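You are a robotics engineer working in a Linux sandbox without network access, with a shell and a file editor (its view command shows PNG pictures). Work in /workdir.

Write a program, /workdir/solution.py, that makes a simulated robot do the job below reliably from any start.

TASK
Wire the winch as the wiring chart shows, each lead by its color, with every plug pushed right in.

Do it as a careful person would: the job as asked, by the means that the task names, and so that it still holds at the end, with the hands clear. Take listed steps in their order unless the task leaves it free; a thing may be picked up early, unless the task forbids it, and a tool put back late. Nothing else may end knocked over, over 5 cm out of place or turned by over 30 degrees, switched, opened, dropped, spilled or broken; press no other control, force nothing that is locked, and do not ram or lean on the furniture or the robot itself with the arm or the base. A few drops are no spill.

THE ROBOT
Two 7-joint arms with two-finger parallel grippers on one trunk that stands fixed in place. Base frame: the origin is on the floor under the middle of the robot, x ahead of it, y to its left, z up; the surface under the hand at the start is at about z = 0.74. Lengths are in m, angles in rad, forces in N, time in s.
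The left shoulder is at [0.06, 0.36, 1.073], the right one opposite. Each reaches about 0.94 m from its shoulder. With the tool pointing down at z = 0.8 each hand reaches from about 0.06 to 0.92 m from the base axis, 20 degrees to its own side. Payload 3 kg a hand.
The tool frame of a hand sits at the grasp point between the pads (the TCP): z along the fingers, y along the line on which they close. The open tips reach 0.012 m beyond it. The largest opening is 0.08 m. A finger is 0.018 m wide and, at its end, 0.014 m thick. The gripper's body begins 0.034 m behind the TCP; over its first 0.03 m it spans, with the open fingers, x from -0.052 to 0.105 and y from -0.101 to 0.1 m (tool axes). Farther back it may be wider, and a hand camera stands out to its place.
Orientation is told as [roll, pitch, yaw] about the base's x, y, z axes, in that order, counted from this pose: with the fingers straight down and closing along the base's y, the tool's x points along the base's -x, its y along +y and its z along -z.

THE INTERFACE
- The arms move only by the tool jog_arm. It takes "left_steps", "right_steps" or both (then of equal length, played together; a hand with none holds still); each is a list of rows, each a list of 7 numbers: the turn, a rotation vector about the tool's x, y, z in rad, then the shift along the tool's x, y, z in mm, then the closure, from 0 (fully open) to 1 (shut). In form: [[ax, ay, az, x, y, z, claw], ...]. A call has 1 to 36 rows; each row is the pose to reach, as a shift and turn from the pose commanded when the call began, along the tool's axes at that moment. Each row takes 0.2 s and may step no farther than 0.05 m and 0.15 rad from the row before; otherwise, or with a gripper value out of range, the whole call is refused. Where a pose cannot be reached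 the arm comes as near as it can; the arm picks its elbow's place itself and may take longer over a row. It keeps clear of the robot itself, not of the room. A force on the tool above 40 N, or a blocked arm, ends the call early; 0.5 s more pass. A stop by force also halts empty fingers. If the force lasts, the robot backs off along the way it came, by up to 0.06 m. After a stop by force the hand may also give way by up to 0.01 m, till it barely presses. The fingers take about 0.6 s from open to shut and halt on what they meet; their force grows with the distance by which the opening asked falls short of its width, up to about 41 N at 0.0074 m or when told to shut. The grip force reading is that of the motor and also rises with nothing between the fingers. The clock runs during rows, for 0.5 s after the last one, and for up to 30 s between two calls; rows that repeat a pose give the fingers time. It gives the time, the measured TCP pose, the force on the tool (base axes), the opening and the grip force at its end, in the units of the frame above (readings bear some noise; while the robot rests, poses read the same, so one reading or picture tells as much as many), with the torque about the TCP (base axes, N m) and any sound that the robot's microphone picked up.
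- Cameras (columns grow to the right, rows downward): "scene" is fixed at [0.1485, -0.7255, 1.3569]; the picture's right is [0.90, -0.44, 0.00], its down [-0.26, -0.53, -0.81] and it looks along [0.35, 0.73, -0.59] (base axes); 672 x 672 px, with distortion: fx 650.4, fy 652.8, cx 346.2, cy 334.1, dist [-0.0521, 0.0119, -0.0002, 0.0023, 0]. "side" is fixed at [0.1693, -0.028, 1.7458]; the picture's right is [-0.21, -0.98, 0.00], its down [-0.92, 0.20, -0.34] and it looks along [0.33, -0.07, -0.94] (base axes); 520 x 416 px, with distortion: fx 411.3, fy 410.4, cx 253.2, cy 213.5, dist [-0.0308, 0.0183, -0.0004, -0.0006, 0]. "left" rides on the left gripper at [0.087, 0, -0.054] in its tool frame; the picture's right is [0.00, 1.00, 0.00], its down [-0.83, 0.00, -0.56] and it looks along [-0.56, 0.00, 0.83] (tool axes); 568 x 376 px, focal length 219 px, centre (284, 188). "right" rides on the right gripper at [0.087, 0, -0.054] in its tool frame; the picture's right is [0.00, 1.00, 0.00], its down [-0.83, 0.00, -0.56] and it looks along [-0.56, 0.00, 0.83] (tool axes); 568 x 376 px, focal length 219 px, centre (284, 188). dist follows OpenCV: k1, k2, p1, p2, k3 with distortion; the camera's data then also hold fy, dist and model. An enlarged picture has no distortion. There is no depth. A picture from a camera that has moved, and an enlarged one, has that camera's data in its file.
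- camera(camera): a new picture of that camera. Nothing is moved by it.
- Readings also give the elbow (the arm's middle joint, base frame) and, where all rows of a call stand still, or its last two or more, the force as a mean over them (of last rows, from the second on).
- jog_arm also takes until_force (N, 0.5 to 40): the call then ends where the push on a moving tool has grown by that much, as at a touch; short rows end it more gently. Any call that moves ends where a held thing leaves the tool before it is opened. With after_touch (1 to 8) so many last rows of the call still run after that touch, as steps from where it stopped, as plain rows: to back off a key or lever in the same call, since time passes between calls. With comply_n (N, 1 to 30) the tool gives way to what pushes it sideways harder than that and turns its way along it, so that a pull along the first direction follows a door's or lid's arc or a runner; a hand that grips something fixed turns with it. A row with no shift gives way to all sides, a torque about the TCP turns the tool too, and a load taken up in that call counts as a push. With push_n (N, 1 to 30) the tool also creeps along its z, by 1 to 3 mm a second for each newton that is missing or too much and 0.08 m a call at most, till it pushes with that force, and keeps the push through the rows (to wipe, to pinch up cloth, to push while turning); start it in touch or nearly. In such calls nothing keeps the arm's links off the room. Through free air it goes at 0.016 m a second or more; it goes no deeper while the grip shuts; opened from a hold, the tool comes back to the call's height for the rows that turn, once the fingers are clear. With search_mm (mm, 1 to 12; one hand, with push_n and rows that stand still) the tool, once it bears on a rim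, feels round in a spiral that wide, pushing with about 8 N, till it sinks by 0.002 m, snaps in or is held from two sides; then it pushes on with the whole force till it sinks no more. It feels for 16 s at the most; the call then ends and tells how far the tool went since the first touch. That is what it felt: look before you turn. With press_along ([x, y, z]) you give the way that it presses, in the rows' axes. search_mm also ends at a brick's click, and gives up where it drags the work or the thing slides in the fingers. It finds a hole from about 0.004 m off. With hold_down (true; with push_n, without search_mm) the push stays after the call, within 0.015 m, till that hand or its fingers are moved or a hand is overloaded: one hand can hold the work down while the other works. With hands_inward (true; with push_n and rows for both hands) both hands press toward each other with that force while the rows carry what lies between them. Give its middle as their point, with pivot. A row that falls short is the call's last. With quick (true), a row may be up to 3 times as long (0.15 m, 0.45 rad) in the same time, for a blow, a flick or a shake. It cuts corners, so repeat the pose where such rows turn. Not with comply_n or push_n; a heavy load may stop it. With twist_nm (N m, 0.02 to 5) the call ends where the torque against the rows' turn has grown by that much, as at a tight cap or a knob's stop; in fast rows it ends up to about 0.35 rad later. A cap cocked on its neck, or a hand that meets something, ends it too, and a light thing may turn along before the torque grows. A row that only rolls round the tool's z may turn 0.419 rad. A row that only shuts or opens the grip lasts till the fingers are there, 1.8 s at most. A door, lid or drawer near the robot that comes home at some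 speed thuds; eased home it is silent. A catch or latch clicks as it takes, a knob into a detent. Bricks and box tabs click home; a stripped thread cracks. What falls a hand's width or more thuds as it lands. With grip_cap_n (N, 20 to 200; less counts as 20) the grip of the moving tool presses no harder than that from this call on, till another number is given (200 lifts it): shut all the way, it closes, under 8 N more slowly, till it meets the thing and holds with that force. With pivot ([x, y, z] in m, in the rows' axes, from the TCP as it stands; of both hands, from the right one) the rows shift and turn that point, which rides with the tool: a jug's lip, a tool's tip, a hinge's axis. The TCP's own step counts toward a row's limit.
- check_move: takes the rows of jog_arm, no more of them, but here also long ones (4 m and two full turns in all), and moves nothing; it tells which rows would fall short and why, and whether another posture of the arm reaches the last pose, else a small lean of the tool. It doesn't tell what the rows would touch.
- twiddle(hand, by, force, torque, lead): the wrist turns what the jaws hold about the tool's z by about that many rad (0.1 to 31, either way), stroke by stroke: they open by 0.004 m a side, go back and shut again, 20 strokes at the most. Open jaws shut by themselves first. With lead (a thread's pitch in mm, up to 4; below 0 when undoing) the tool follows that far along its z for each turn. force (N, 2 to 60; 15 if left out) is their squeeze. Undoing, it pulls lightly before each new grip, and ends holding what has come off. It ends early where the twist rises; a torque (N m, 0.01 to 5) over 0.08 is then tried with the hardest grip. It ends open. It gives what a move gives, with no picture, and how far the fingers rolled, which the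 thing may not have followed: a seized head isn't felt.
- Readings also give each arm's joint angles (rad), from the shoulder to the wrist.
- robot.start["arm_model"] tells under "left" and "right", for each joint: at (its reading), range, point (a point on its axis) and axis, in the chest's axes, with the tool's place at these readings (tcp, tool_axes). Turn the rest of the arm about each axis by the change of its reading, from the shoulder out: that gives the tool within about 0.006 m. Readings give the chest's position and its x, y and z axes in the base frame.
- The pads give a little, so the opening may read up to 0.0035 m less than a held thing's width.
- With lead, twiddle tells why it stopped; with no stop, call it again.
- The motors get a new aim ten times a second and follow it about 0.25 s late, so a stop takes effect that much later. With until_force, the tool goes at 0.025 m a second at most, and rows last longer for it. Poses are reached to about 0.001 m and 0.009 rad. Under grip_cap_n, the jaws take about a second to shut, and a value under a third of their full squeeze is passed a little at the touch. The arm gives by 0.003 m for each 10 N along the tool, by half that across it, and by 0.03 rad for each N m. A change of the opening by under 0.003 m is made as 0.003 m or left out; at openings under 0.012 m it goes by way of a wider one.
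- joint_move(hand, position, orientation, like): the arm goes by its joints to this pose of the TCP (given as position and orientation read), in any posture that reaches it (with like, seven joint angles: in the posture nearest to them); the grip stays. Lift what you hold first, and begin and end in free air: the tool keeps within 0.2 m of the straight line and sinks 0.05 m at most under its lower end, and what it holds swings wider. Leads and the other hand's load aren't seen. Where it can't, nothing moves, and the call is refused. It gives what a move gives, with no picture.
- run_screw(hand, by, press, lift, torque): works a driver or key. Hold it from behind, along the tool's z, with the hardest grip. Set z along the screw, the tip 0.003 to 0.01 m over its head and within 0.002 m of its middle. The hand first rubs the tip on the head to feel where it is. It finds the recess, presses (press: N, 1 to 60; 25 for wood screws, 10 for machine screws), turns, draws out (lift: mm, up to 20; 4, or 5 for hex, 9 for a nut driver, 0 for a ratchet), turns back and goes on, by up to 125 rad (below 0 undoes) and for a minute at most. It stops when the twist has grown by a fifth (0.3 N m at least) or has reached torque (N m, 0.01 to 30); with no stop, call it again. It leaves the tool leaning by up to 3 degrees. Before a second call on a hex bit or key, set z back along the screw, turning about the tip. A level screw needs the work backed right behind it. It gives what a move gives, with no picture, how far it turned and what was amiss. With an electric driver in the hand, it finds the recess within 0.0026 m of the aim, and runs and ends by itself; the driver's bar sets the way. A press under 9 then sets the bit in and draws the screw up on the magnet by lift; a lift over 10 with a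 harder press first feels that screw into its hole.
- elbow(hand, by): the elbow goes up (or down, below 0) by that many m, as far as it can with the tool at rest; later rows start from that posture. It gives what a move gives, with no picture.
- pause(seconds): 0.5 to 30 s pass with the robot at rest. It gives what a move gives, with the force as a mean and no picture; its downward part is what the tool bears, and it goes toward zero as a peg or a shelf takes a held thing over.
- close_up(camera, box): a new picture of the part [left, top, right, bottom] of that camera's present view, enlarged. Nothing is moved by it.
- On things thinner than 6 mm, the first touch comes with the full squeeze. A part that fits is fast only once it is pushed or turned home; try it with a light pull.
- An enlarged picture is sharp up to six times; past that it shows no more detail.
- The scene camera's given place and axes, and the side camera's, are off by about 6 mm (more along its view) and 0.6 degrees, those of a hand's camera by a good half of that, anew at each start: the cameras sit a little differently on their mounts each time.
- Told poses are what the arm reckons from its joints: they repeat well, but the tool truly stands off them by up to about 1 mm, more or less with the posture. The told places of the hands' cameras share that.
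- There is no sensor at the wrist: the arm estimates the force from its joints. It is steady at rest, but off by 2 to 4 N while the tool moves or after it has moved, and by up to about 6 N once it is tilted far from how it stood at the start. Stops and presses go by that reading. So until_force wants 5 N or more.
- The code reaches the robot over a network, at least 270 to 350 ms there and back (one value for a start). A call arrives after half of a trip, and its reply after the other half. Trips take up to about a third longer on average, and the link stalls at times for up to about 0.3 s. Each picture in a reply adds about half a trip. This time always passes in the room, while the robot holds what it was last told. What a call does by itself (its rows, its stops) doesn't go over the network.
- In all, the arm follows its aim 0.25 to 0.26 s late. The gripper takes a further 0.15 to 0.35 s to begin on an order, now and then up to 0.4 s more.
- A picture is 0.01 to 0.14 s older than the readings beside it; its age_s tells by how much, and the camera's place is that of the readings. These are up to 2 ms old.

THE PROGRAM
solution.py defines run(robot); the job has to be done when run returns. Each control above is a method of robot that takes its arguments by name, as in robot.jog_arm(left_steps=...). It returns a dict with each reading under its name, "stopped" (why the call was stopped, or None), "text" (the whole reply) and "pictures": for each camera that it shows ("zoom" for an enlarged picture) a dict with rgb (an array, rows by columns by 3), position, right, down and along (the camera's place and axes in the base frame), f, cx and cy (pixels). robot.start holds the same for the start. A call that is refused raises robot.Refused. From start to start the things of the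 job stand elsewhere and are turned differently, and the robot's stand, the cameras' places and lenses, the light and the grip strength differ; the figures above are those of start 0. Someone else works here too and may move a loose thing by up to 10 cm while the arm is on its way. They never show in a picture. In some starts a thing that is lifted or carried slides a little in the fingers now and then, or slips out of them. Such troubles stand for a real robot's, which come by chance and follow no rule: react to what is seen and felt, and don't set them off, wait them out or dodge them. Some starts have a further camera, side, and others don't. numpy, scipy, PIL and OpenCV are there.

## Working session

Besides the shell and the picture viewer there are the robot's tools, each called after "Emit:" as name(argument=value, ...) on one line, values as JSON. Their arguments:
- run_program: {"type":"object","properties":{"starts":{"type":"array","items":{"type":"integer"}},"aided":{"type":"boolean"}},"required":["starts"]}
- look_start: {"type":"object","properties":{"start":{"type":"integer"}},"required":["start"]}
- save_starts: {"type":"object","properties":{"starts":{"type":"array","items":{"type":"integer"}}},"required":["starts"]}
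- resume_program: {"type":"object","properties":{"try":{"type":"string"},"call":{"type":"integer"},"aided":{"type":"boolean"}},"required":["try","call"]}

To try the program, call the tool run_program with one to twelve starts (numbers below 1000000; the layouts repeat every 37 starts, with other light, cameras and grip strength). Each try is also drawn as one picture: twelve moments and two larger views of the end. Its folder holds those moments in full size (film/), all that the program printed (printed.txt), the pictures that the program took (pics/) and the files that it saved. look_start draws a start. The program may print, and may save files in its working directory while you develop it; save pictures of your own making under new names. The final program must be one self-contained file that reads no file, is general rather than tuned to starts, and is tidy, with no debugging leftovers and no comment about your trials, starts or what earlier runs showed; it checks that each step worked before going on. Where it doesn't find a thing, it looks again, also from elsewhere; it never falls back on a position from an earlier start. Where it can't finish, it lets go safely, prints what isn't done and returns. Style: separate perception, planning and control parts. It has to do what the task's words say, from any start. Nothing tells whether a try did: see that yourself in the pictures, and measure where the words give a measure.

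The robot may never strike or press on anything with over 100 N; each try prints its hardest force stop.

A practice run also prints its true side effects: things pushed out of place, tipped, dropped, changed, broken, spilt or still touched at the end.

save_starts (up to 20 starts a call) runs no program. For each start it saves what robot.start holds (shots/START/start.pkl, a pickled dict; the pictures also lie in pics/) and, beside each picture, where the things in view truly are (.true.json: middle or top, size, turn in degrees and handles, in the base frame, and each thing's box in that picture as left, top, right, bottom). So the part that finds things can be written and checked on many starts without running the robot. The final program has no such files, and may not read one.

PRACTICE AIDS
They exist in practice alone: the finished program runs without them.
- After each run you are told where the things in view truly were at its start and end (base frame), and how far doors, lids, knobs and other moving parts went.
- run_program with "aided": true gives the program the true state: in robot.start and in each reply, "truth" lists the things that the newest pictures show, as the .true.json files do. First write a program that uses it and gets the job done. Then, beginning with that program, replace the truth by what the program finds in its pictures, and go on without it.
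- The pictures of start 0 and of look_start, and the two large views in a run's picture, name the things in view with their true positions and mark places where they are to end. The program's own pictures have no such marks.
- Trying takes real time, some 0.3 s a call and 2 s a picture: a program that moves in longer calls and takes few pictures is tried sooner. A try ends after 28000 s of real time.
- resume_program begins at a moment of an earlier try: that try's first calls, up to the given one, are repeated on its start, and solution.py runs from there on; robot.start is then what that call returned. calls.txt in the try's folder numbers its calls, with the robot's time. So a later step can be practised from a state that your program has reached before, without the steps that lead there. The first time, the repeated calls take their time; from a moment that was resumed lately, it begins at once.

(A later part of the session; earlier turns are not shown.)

View /workdir/v/s.png

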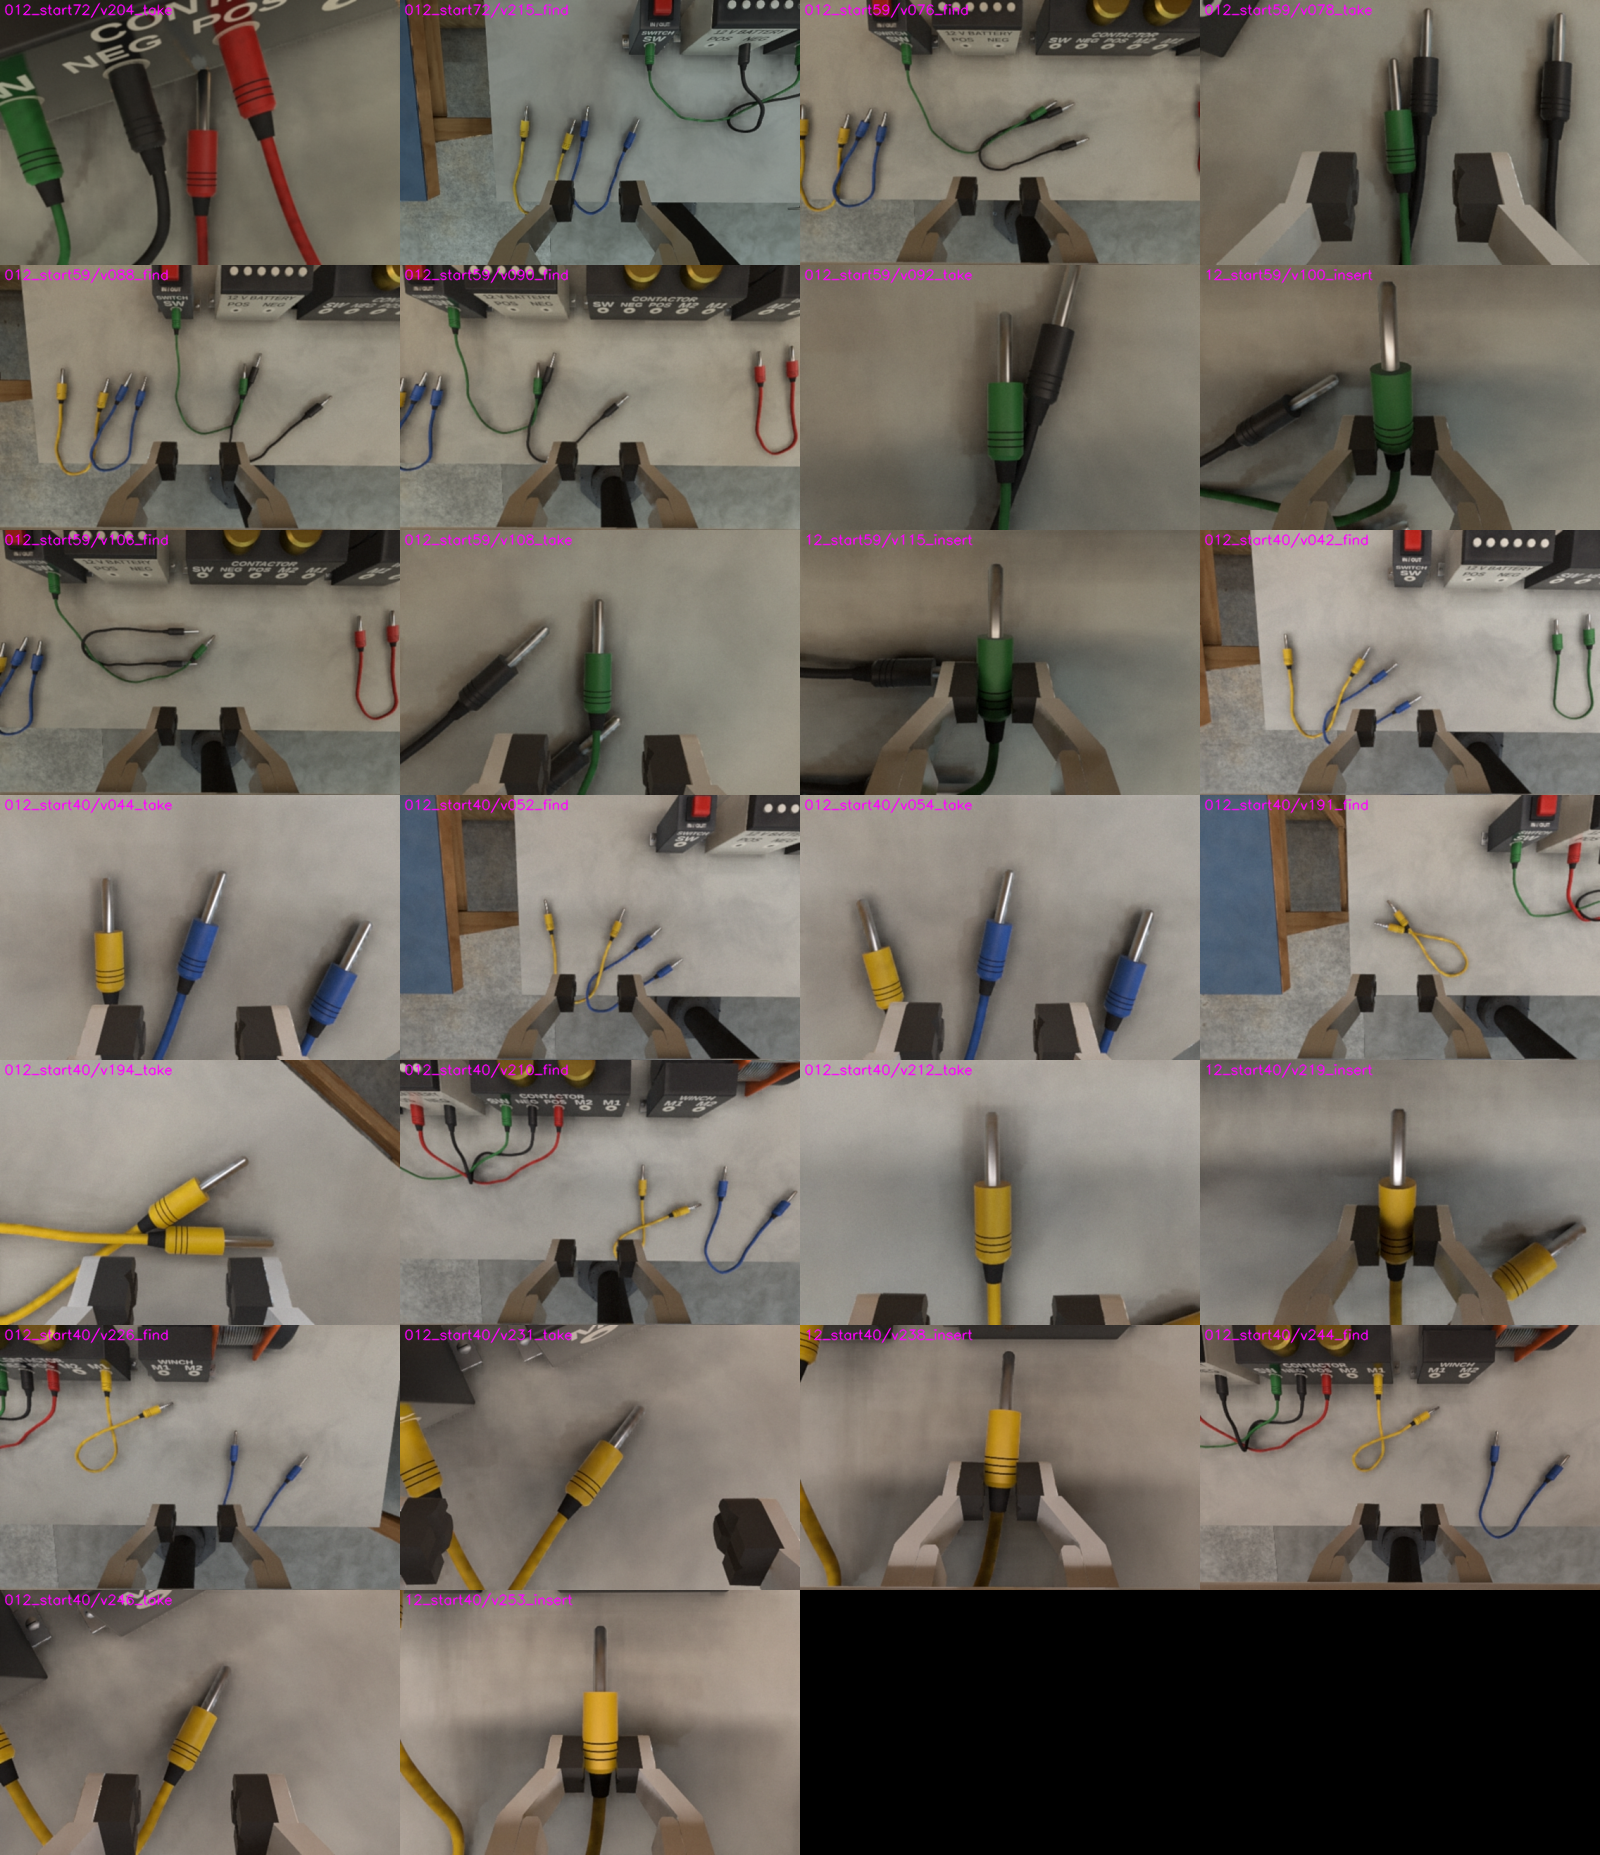

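```bash
cd /workdir/dev && wc -l p*.py hook.py && cat p0.py p3.py
```

```text
  102 p0.py
  165 p1.py
  213 p2.py
  174 p2_old.py
  308 p3.py
  421 p4.py
   63 hook.py
 1446 total
"""Wire the winch: read the chart, then plug each coloured lead into its two sockets.

Three parts: perception (pictures to sockets, wiring and plugs), planning (order of the work,
grasps, postures and clearance) and control (arm moves, each followed by a check).
Lengths are in metres, angles in radians, forces in newtons.
"""
from contextlib import suppress
from dataclasses import dataclass, replace
from functools import partial
from itertools import product

import cv2
import numpy as np
from scipy.optimize import least_squares, minimize
from scipy.spatial.transform import Rotation

UP = np.array([0.0, 0.0, 1.0])
TABLE_Z = 0.74
COLOURS = ("red", "yellow", "green", "blue", "black")

# A socket: its height, and the radii of its dark hole and of the pale ring round it.
SOCKET_Z = TABLE_Z + 0.042
HOLE_RADIUS, RING_RADIUS = 0.0033, 0.0082

# A plug along its axis, from its middle: end of the boot, barrel from heel to collar, tip of the pin.
BOOT, HEEL, COLLAR, TIP = -0.036, -0.026, 0.006, 0.036
BARREL_RADIUS, PIN_RADIUS = 0.0075, 0.003
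LYING_Z = TABLE_Z + BARREL_RADIUS


def unit(vector):
    return vector / np.linalg.norm(vector, axis=-1, keepdims=True)


def direction(heading, pitch=0.0):
    return np.array([np.cos(heading) * np.cos(pitch), np.sin(heading) * np.cos(pitch), np.sin(pitch)])


def wrap(angle):
    return (angle + np.pi) % (2 * np.pi) - np.pi


def around(point, *half_sizes):
    """The corners of a box round a point."""
    return point + np.stack(np.meshgrid(*[(-half, half) for half in half_sizes]), axis=-1).reshape(-1, 3)


def box_points(*spans):
    ticks = [np.linspace(low, high, int((high - low) / 0.008) + 2) for low, high in spans]
    return np.stack(np.meshgrid(*ticks), axis=-1).reshape(-1, 3)


HAND_POINTS = np.vstack([box_points((-0.022, 0.022), (-0.101, 0.101), (-0.06, -0.035)),
                         box_points((-0.032, 0.032), (-0.101, 0.101), (-0.10, -0.06)),
                         box_points((-0.052, -0.029), (-0.03, 0.03), (-0.082, -0.046)),
                         box_points((0.077, 0.105), (-0.018, 0.018), (-0.08, -0.047))])


def finger_points(opening):
    """Points that fill each of the two fingers, in the tool's axes."""
    finger = np.vstack([box_points((-0.009, 0.009), (0, 0.014), (-0.008, 0.012)),
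                        box_points((-0.01, 0.01), (0.004, 0.026), (-0.034, -0.02))]) + [0, opening / 2, 0]
    return finger, finger * [1, -1, 1]


@dataclass
class Plug:
    colour: str
    centre: np.ndarray
    heading: float
    pitch: float = 0.0
    score: float = 0.0

    @property
    def axis(self):
        return direction(self.heading, self.pitch)

    def at(self, distance):
        return self.centre + np.multiply.outer(distance, self.axis)


class Row:
    """The sockets from left to right, and their frame: depth into the devices, along to the left, height."""

    def __init__(self, sockets, heading):
        self.heading = heading
        self.inward = direction(heading)
        self.left = np.cross(UP, self.inward)
        self.sockets = sockets[np.argsort(-sockets @ self.left)]
        self.origin = sockets.mean(axis=0) * [1, 1, 0]
        self.places = self.along(self.sockets)

    def depth(self, points):
        return (points - self.origin) @ self.inward

    def along(self, points):
        return (points - self.origin) @ self.left

    def point(self, depth, along, height):
        return self.origin + depth * self.inward + along * self.left + height * UP


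# ---------------------------------------------------------------------------------------------
# Planning
# ---------------------------------------------------------------------------------------------

FINGERS_DOWN = np.diag([-1.0, 1.0, -1.0])
FULL_OPENING = 0.08
LEAN = 0.5                  # lean of the fingers at which the camera clears the devices' tops
HOLD_BACK = 0.016           # the TCP lies this far behind a held plug's middle
PADS_AHEAD = 0.004          # and the pads meet the plug this far ahead of the TCP
FEEL = 0.004                # the fingers feel for the table this far under a grasp's height
HOVER = 0.09                # height over a plug from which it is measured
DEVICES_TOP = TABLE_Z + 0.115
LYING_DEPTH = -0.13         # where plugs are laid down, in front of the devices
DRAG_Z = TABLE_Z + 0.075    # carried at this height, a plug draws the rest of its lead over the table
HANG_Z = TABLE_Z + 0.45     # carried at this height, the lead hangs clear of the others
TRAIL = 0.13                # how far a lead's free plug trails beside the other

# Choices for a grasp, with their costs: (lean, camera ahead), and the TCP's place behind the plug's middle.
STANCES = {(LEAN, True): 0, (0.65, True): 1, (0.8, True): 2.5, (0.0, True): 1, (0.0, False): 1.5}
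HOLDS = {HOLD_BACK: 0, 0.021: 0.7, 0.012: 0.7, 0.004: 1, 0.05: 4, 0.065: 5}
REGRASP_COST = 5


def attitude(heading, lean, camera_ahead=True):
    """Tool axes with the fingers leaning toward the heading, and the camera ahead of or behind them."""
    axes = Rotation.from_euler("xyz", [0, -lean, heading]).as_matrix() @ FINGERS_DOWN
    return axes * [-1, -1, 1] if camera_ahead else axes


@dataclass
class Pose:
    position: np.ndarray
    axes: np.ndarray

    def shifted(self, shift):
        return Pose(self.position + shift, self.axes)

    def at_height(self, height):
        return self.shifted((height - self.position[2]) * UP)

    def turn_to(self, goal):
        return Rotation.from_matrix(self.axes.T @ goal.axes).as_rotvec()

    def path_to(self, goal, longest_step, longest_turn):
        """Evenly spaced poses on the straight way to the goal, the goal included."""
        shift, turn = goal.position - self.position, self.turn_to(goal)
        count = int(max(np.linalg.norm(shift) / longest_step, np.linalg.norm(turn) / longest_turn)) + 1
        return [Pose(self.position + share * shift, self.axes @ Rotation.from_rotvec(share * turn).as_matrix())
                for share in np.arange(1, count + 1) / count]


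@dataclass
class Grip:
    """How a hand holds a level plug: the fingers' lean, and the TCP's place behind its middle and over its axis."""
    lean: float
    back: float
    above: float
    camera_ahead: bool = True

    @staticmethod
    def from_table(lean=LEAN, back=HOLD_BACK, camera_ahead=True):
        """The grip that results with the fingertips down on the table."""
        return Grip(lean, back, 0.012 * np.cos(lean) + 0.009 * np.sin(lean) - BARREL_RADIUS, camera_ahead)

    @property
    def suits_socket(self):
        """Whether the plug can be pushed home with fingers and camera clear of the devices."""
        camera_z = SOCKET_Z + self.above + 0.077 * np.sin(self.lean) + 0.047 * np.cos(self.lean)
        return self.camera_ahead and camera_z > DEVICES_TOP + 0.004 and self.lean < 0.95 and 0.0095 < self.back < 0.027

    def pose(self, centre, heading):
        return Pose(centre - self.back * direction(heading) + self.above * UP,
                    attitude(heading, self.lean, self.camera_ahead))

    def corrected(self, tcp, plug):
        """The true grip, given where the TCP is and where the plug is seen."""
        offset, over = plug.centre - tcp, direction(plug.heading, plug.pitch + np.pi / 2)
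        return replace(self, lean=self.lean - plug.pitch, back=offset @ plug.axis, above=-offset @ over)


class Kinematics:
    """One arm's geometry, to choose postures with the elbow swung out and the wrist far from straight."""

    def __init__(self, start, hand):
        model, chest = start["arm_model"][hand], np.array(start["chest position"])
        self.side = 1 if hand == "left" else -1
        self.readings, self.limits = np.array(model["at"]), np.array(model["range"])
        self.pivots, self.hinges = np.array(model["point"]) + chest, unit(np.array(model["axis"]))
        self.tool = Pose(np.array(model["tcp"]) + chest, np.array(model["tool_axes"]).T)
        self.known = {}

    def forward(self, joints):
        """The tool's pose, and a point on and the direction of each joint's axis."""
        turns = Rotation.from_rotvec(self.hinges * (joints - self.readings)[:, None]).as_matrix()
        axes, shift, pivots, hinges = np.eye(3), np.zeros(3), [], []
        for pivot, hinge, turn in zip(self.pivots, self.hinges, turns):
            pivots.append(axes @ pivot + shift)
            hinges.append(axes @ hinge)
            shift, axes = shift + axes @ (pivot - turn @ pivot), axes @ turn
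        return Pose(axes @ self.tool.position + shift, axes @ self.tool.axes), np.array(pivots), np.array(hinges)

    def solve(self, goal, swing, joints):
        """Joint angles for the goal with the elbow swung outward by this angle, or None."""
        for _ in range(40):
            tool, pivots, hinges = self.forward(joints)
            line = unit(pivots[4] - pivots[0])
            up = unit(UP - line[2] * line)
            out = self.side * np.cross(up, line)
            high, wide = (pivots[3] - pivots[0]) @ up, (pivots[3] - pivots[0]) @ out
            error = np.r_[goal.position - tool.position,
                          0.3 * Rotation.from_matrix(goal.axes @ tool.axes.T).as_rotvec(),
                          0.1 * (swing - np.arctan2(wide, high))]
            if np.linalg.norm(error) < 3e-4:
                return joints
            swings = np.cross(hinges[:3], pivots[3] - pivots[:3]) @ (high * out - wide * up) / (high ** 2 + wide ** 2)
            jacobian = np.vstack([np.cross(hinges, tool.position - pivots).T, 0.3 * hinges.T,
                                  np.r_[0.1 * swings, np.zeros(4)]])
            step = jacobian.T @ np.linalg.solve(jacobian @ jacobian.T + 1e-4 * np.eye(7), error)
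            joints = np.clip(joints + step * min(1, 0.4 / np.abs(step).max()), *self.limits.T)
        return None

    def posture(self, goal):
        """The most comfortable joint angles for about this goal, or None if it is out of reach."""
        key = tuple(np.rint(np.r_[goal.position / 0.01, goal.axes.ravel() / 0.05]))
            self.known[key] = self.search(goal)

    def search(self, goal):
        offset = goal.position - self.pivots[0]
        bearing = np.arctan2(-self.side * offset[1], offset[0])
        guess = min((np.array([bearing - 0.9, 0.9, 0.9, 2.0, -1.7, 0.6, roll]) for roll in np.linspace(-3.4, 1.8, 9)),
                    key=lambda joints: np.linalg.norm(self.forward(joints)[0].axes - goal.axes))
        best, least = None, np.inf
        for swing in (1.0, 0.7, 1.3):
            joints = self.solve(goal, swing, guess)
            if joints is None:
                continue
            room = np.minimum(joints - self.limits[:, 0], self.limits[:, 1] - joints)
            strain = (10 * np.sum(np.maximum(0, 0.35 - room) ** 2) + 0.3 * (swing - 1.0) ** 2
                      + 4 * max(0, 0.6 - joints[5]) ** 2 + 4 * max(0, 0.7 - joints[1]) ** 2)
            if room.min() > 0.04 and joints[3] > 0.75 and strain < least:
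                best, least = joints, strain
            if least < 0.03:
                break
        return best

    def reaches(self, *poses):
        return all(self.posture(pose) is not None for pose in poses)


def clearance(pose, opening, row, plugs):
    """The least gap between the closing hand and the devices, the chart behind them or these plugs."""
    fingers = [finger for width in np.arange(opening, BARREL_RADIUS, -0.03) for finger in finger_points(width)]
    points = pose.position + np.vstack([HAND_POINTS, *fingers]) @ pose.axes.T
    depth = row.depth(points)
    gap = min(np.maximum(-depth, points[:, 2] - DEVICES_TOP).min(), 0.09 - depth.max())
    for plug in plugs:
        nearest = plug.at(np.clip((points - plug.centre) @ plug.axis, BOOT, TIP))
        radius = np.where((nearest - plug.centre) @ plug.axis > COLLAR, PIN_RADIUS, BARREL_RADIUS)
        gap = min(gap, (np.linalg.norm(points - nearest, axis=1) - radius).min())
    return gap


@dataclass
class Grasp:
    pose: Pose
    heading: float
    opening: float
    grip: Grip
    cost: float


def grasps(plug):
    """All ways to take a plug, by its barrel or its cable. The fingers turn a plug that they meet askew."""
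    for (lean, camera_ahead), back, skew, slack in product(STANCES, HOLDS, np.linspace(-1, 1, 9), (0.008, 0.004)):
        grip, heading, spot = Grip.from_table(lean, back, camera_ahead), plug.heading + skew, plug.at(PADS_AHEAD - back)
        rise = spot[2] - LYING_Z
        pose = grip.pose(spot - min(0, rise) * UP + (back - PADS_AHEAD) * direction(heading), heading)
        grip = replace(grip, lean=lean - plug.pitch, above=grip.above - np.clip(rise, 0, FEEL))
        opening = min(FULL_OPENING, 2 * (BARREL_RADIUS / np.cos(skew) + 0.012 * abs(np.tan(skew)) + slack))
        cost = (STANCES[lean, camera_ahead] + HOLDS[back] + 2 * abs(skew) + 5 * skew ** 2 + 200 * (0.008 - slack)
                + 18 * max(0, min(plug.pitch, LEAN - grip.lean)))
        yield Grasp(pose, heading, opening, grip, cost)


def hindrance(grasp, plug, row, sight, seated):
    """The cost of what lies in a grasp's way: endless for devices and plugs, finite for cables."""
    others = [other for other in sight.plugs if other is not plug]
    gap = clearance(grasp.pose, grasp.opening, row, others + seated)
    offsets = sight.clutter - grasp.pose.position
    swept = ((np.abs(offsets @ direction(grasp.heading) - PADS_AHEAD) < 0.012)
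             & (np.abs(offsets @ grasp.pose.axes[:, 1]) < grasp.opening / 2 + 0.014))
    foreign = np.abs((sight.clutter - plug.centre) @ direction(plug.heading + np.pi / 2)) > BARREL_RADIUS + 0.004
    return 600 * max(0, 0.006 - gap) + 0.3 * np.sum(swept & foreign) if gap > 0.001 else np.inf


def left_to_right(plugs):
    """A lead's loose plugs in their order as seen from its bend."""
    left = np.cross(UP, sum(plug.axis for plug in plugs))
    return sorted(plugs, key=lambda plug: -plug.centre @ left)


def entry_pose(row, index, grip, gap):
    """The hand's pose with the held plug in line with a socket, and its tip this far in front of it."""
    return grip.pose(row.sockets[index] - (TIP + gap) * row.inward, row.heading)


def work_order(wiring):
    """(colour, socket) for every plug, in an order that keeps the table to the right of the work free.

    Leads go in from left to right, and the first plug of each leaves the second lying to its right.
    Where that is among finished leads, the first plug takes the lead's right-hand socket.
    """
    pairs = {colour: [index for index, name in enumerate(wiring) if name == colour] for colour in COLOURS}
    order, last_used = [], -1
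    for colour, (left, right) in sorted(pairs.items(), key=lambda item: item[1][1]):
        order += [(colour, index) for index in ((left, right) if left > last_used else (right, left))]
        last_used = right
    return order


def parking_places(order, places, row):
    """New places, left of the devices, for the leads that lie where others are to be wired before them."""
    in_the_way, right_end = set(), np.inf
    for colour in dict.fromkeys(colour for colour, _ in order):
        if places.get(colour, -np.inf) > right_end - 0.03:
            in_the_way.add(colour)
        right_end = min(row.places[index] for name, index in order if name == colour)
    spots = row.places[0] + np.linspace(0.24, 0.125, len(in_the_way))
    return dict(zip(sorted(in_the_way, key=lambda colour: -places[colour]), spots))


def waiting_place(row):
    """Where a lead that is fetched back waits its turn, right of the devices."""
    return row.places[-1] - 0.13


@dataclass
class Errand:
    """Where a plug is wanted: in a socket if there is one, and else on the table at a place along the row."""
    place: float
    socket: int = None
    hanging: bool = False     # the lead has to be lifted over others
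    tethered: bool = False    # the lead's other plug is in already
    overshoot: float = 0.0    # going this far beyond the place draws the free plug up close


@dataclass
class Transfer:
    """One hand's move with a plug. It ends in front of a socket, or over the spot where the plug is laid down."""
    hand: str
    plug: Plug
    grasp: Grasp
    way: list
    spot: Pose
    to_socket: bool
    cost: float


def route(hand, kinematics, row, plug, grasp, errand):
    """The transfer with this hand and grasp that does the errand, or gets as far as it can; or None."""
    def pose(along, height=DRAG_Z):
        return grasp.grip.pose(row.point(LYING_DEPTH, along, height), row.heading)

    def way_to(end):
        if errand.hanging:
            return [pose(start, HANG_Z), pose(end, HANG_Z), pose(end)]
        return [pose(end + errand.overshoot)] * bool(errand.overshoot) + [pose(end)]

    start = row.along(plug.centre)
    if not kinematics.reaches(grasp.pose, grasp.pose.shifted(HOVER * UP)):
        return None
    for end in np.linspace(errand.place, start, 2 + int(abs(start - errand.place) / 0.025)):
        if kinematics.reaches(pose(end, LYING_Z), *way_to(end)[::-1]):
            break
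    else:
        return None
    if abs(kinematics.posture(grasp.pose)[6] - kinematics.posture(pose(end))[6]) > 3.8:
        return None     # the wrist would go the long way round and wind up the lead
    if errand.socket is not None and grasp.grip.suits_socket:
        before, home = (entry_pose(row, errand.socket, grasp.grip, gap) for gap in (0.035, -0.04))
        way = way_to(row.places[errand.socket] if errand.tethered else errand.place) + [before]
        if kinematics.reaches(home, *way):
            return Transfer(hand, plug, grasp, way, pose(end), True, 0)
    return Transfer(hand, plug, grasp, way_to(end), pose(end), False,
                    REGRASP_COST * (errand.socket is not None) + 20 * abs(end - errand.place))


def plan_transfer(arms, row, plugs, sight, seated, errand, failures):
    """The cheapest transfer of one of these plugs, of which the first is preferred; None if there is none.

    After failures the costs are shaken up, so that another grasp gets its turn.
    """
    options = [(grasp.cost + 6 * ((rank + failures // 3) % len(plugs)) + 2 * failures * chance, plug, grasp)
               for rank, plug in enumerate(plugs)
               for grasp, chance in zip(grasps(plug), iter(np.random.default_rng(failures).random, None))]
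    best, least = None, np.inf
    for cost, plug, grasp in sorted(options, key=lambda option: option[0]):
        cost += hindrance(grasp, plug, row, sight, seated) if cost < least else np.inf
        for hand, kinematics in arms.items():
            crossing = max(0, -kinematics.side * (plug.centre[1] + row.point(0, errand.place, 0)[1]))
            transfer = cost + crossing < least and route(hand, kinematics, row, plug, grasp, errand)
            if transfer and cost + crossing + transfer.cost < least:
                best, least = transfer, cost + crossing + transfer.cost
    return best
```

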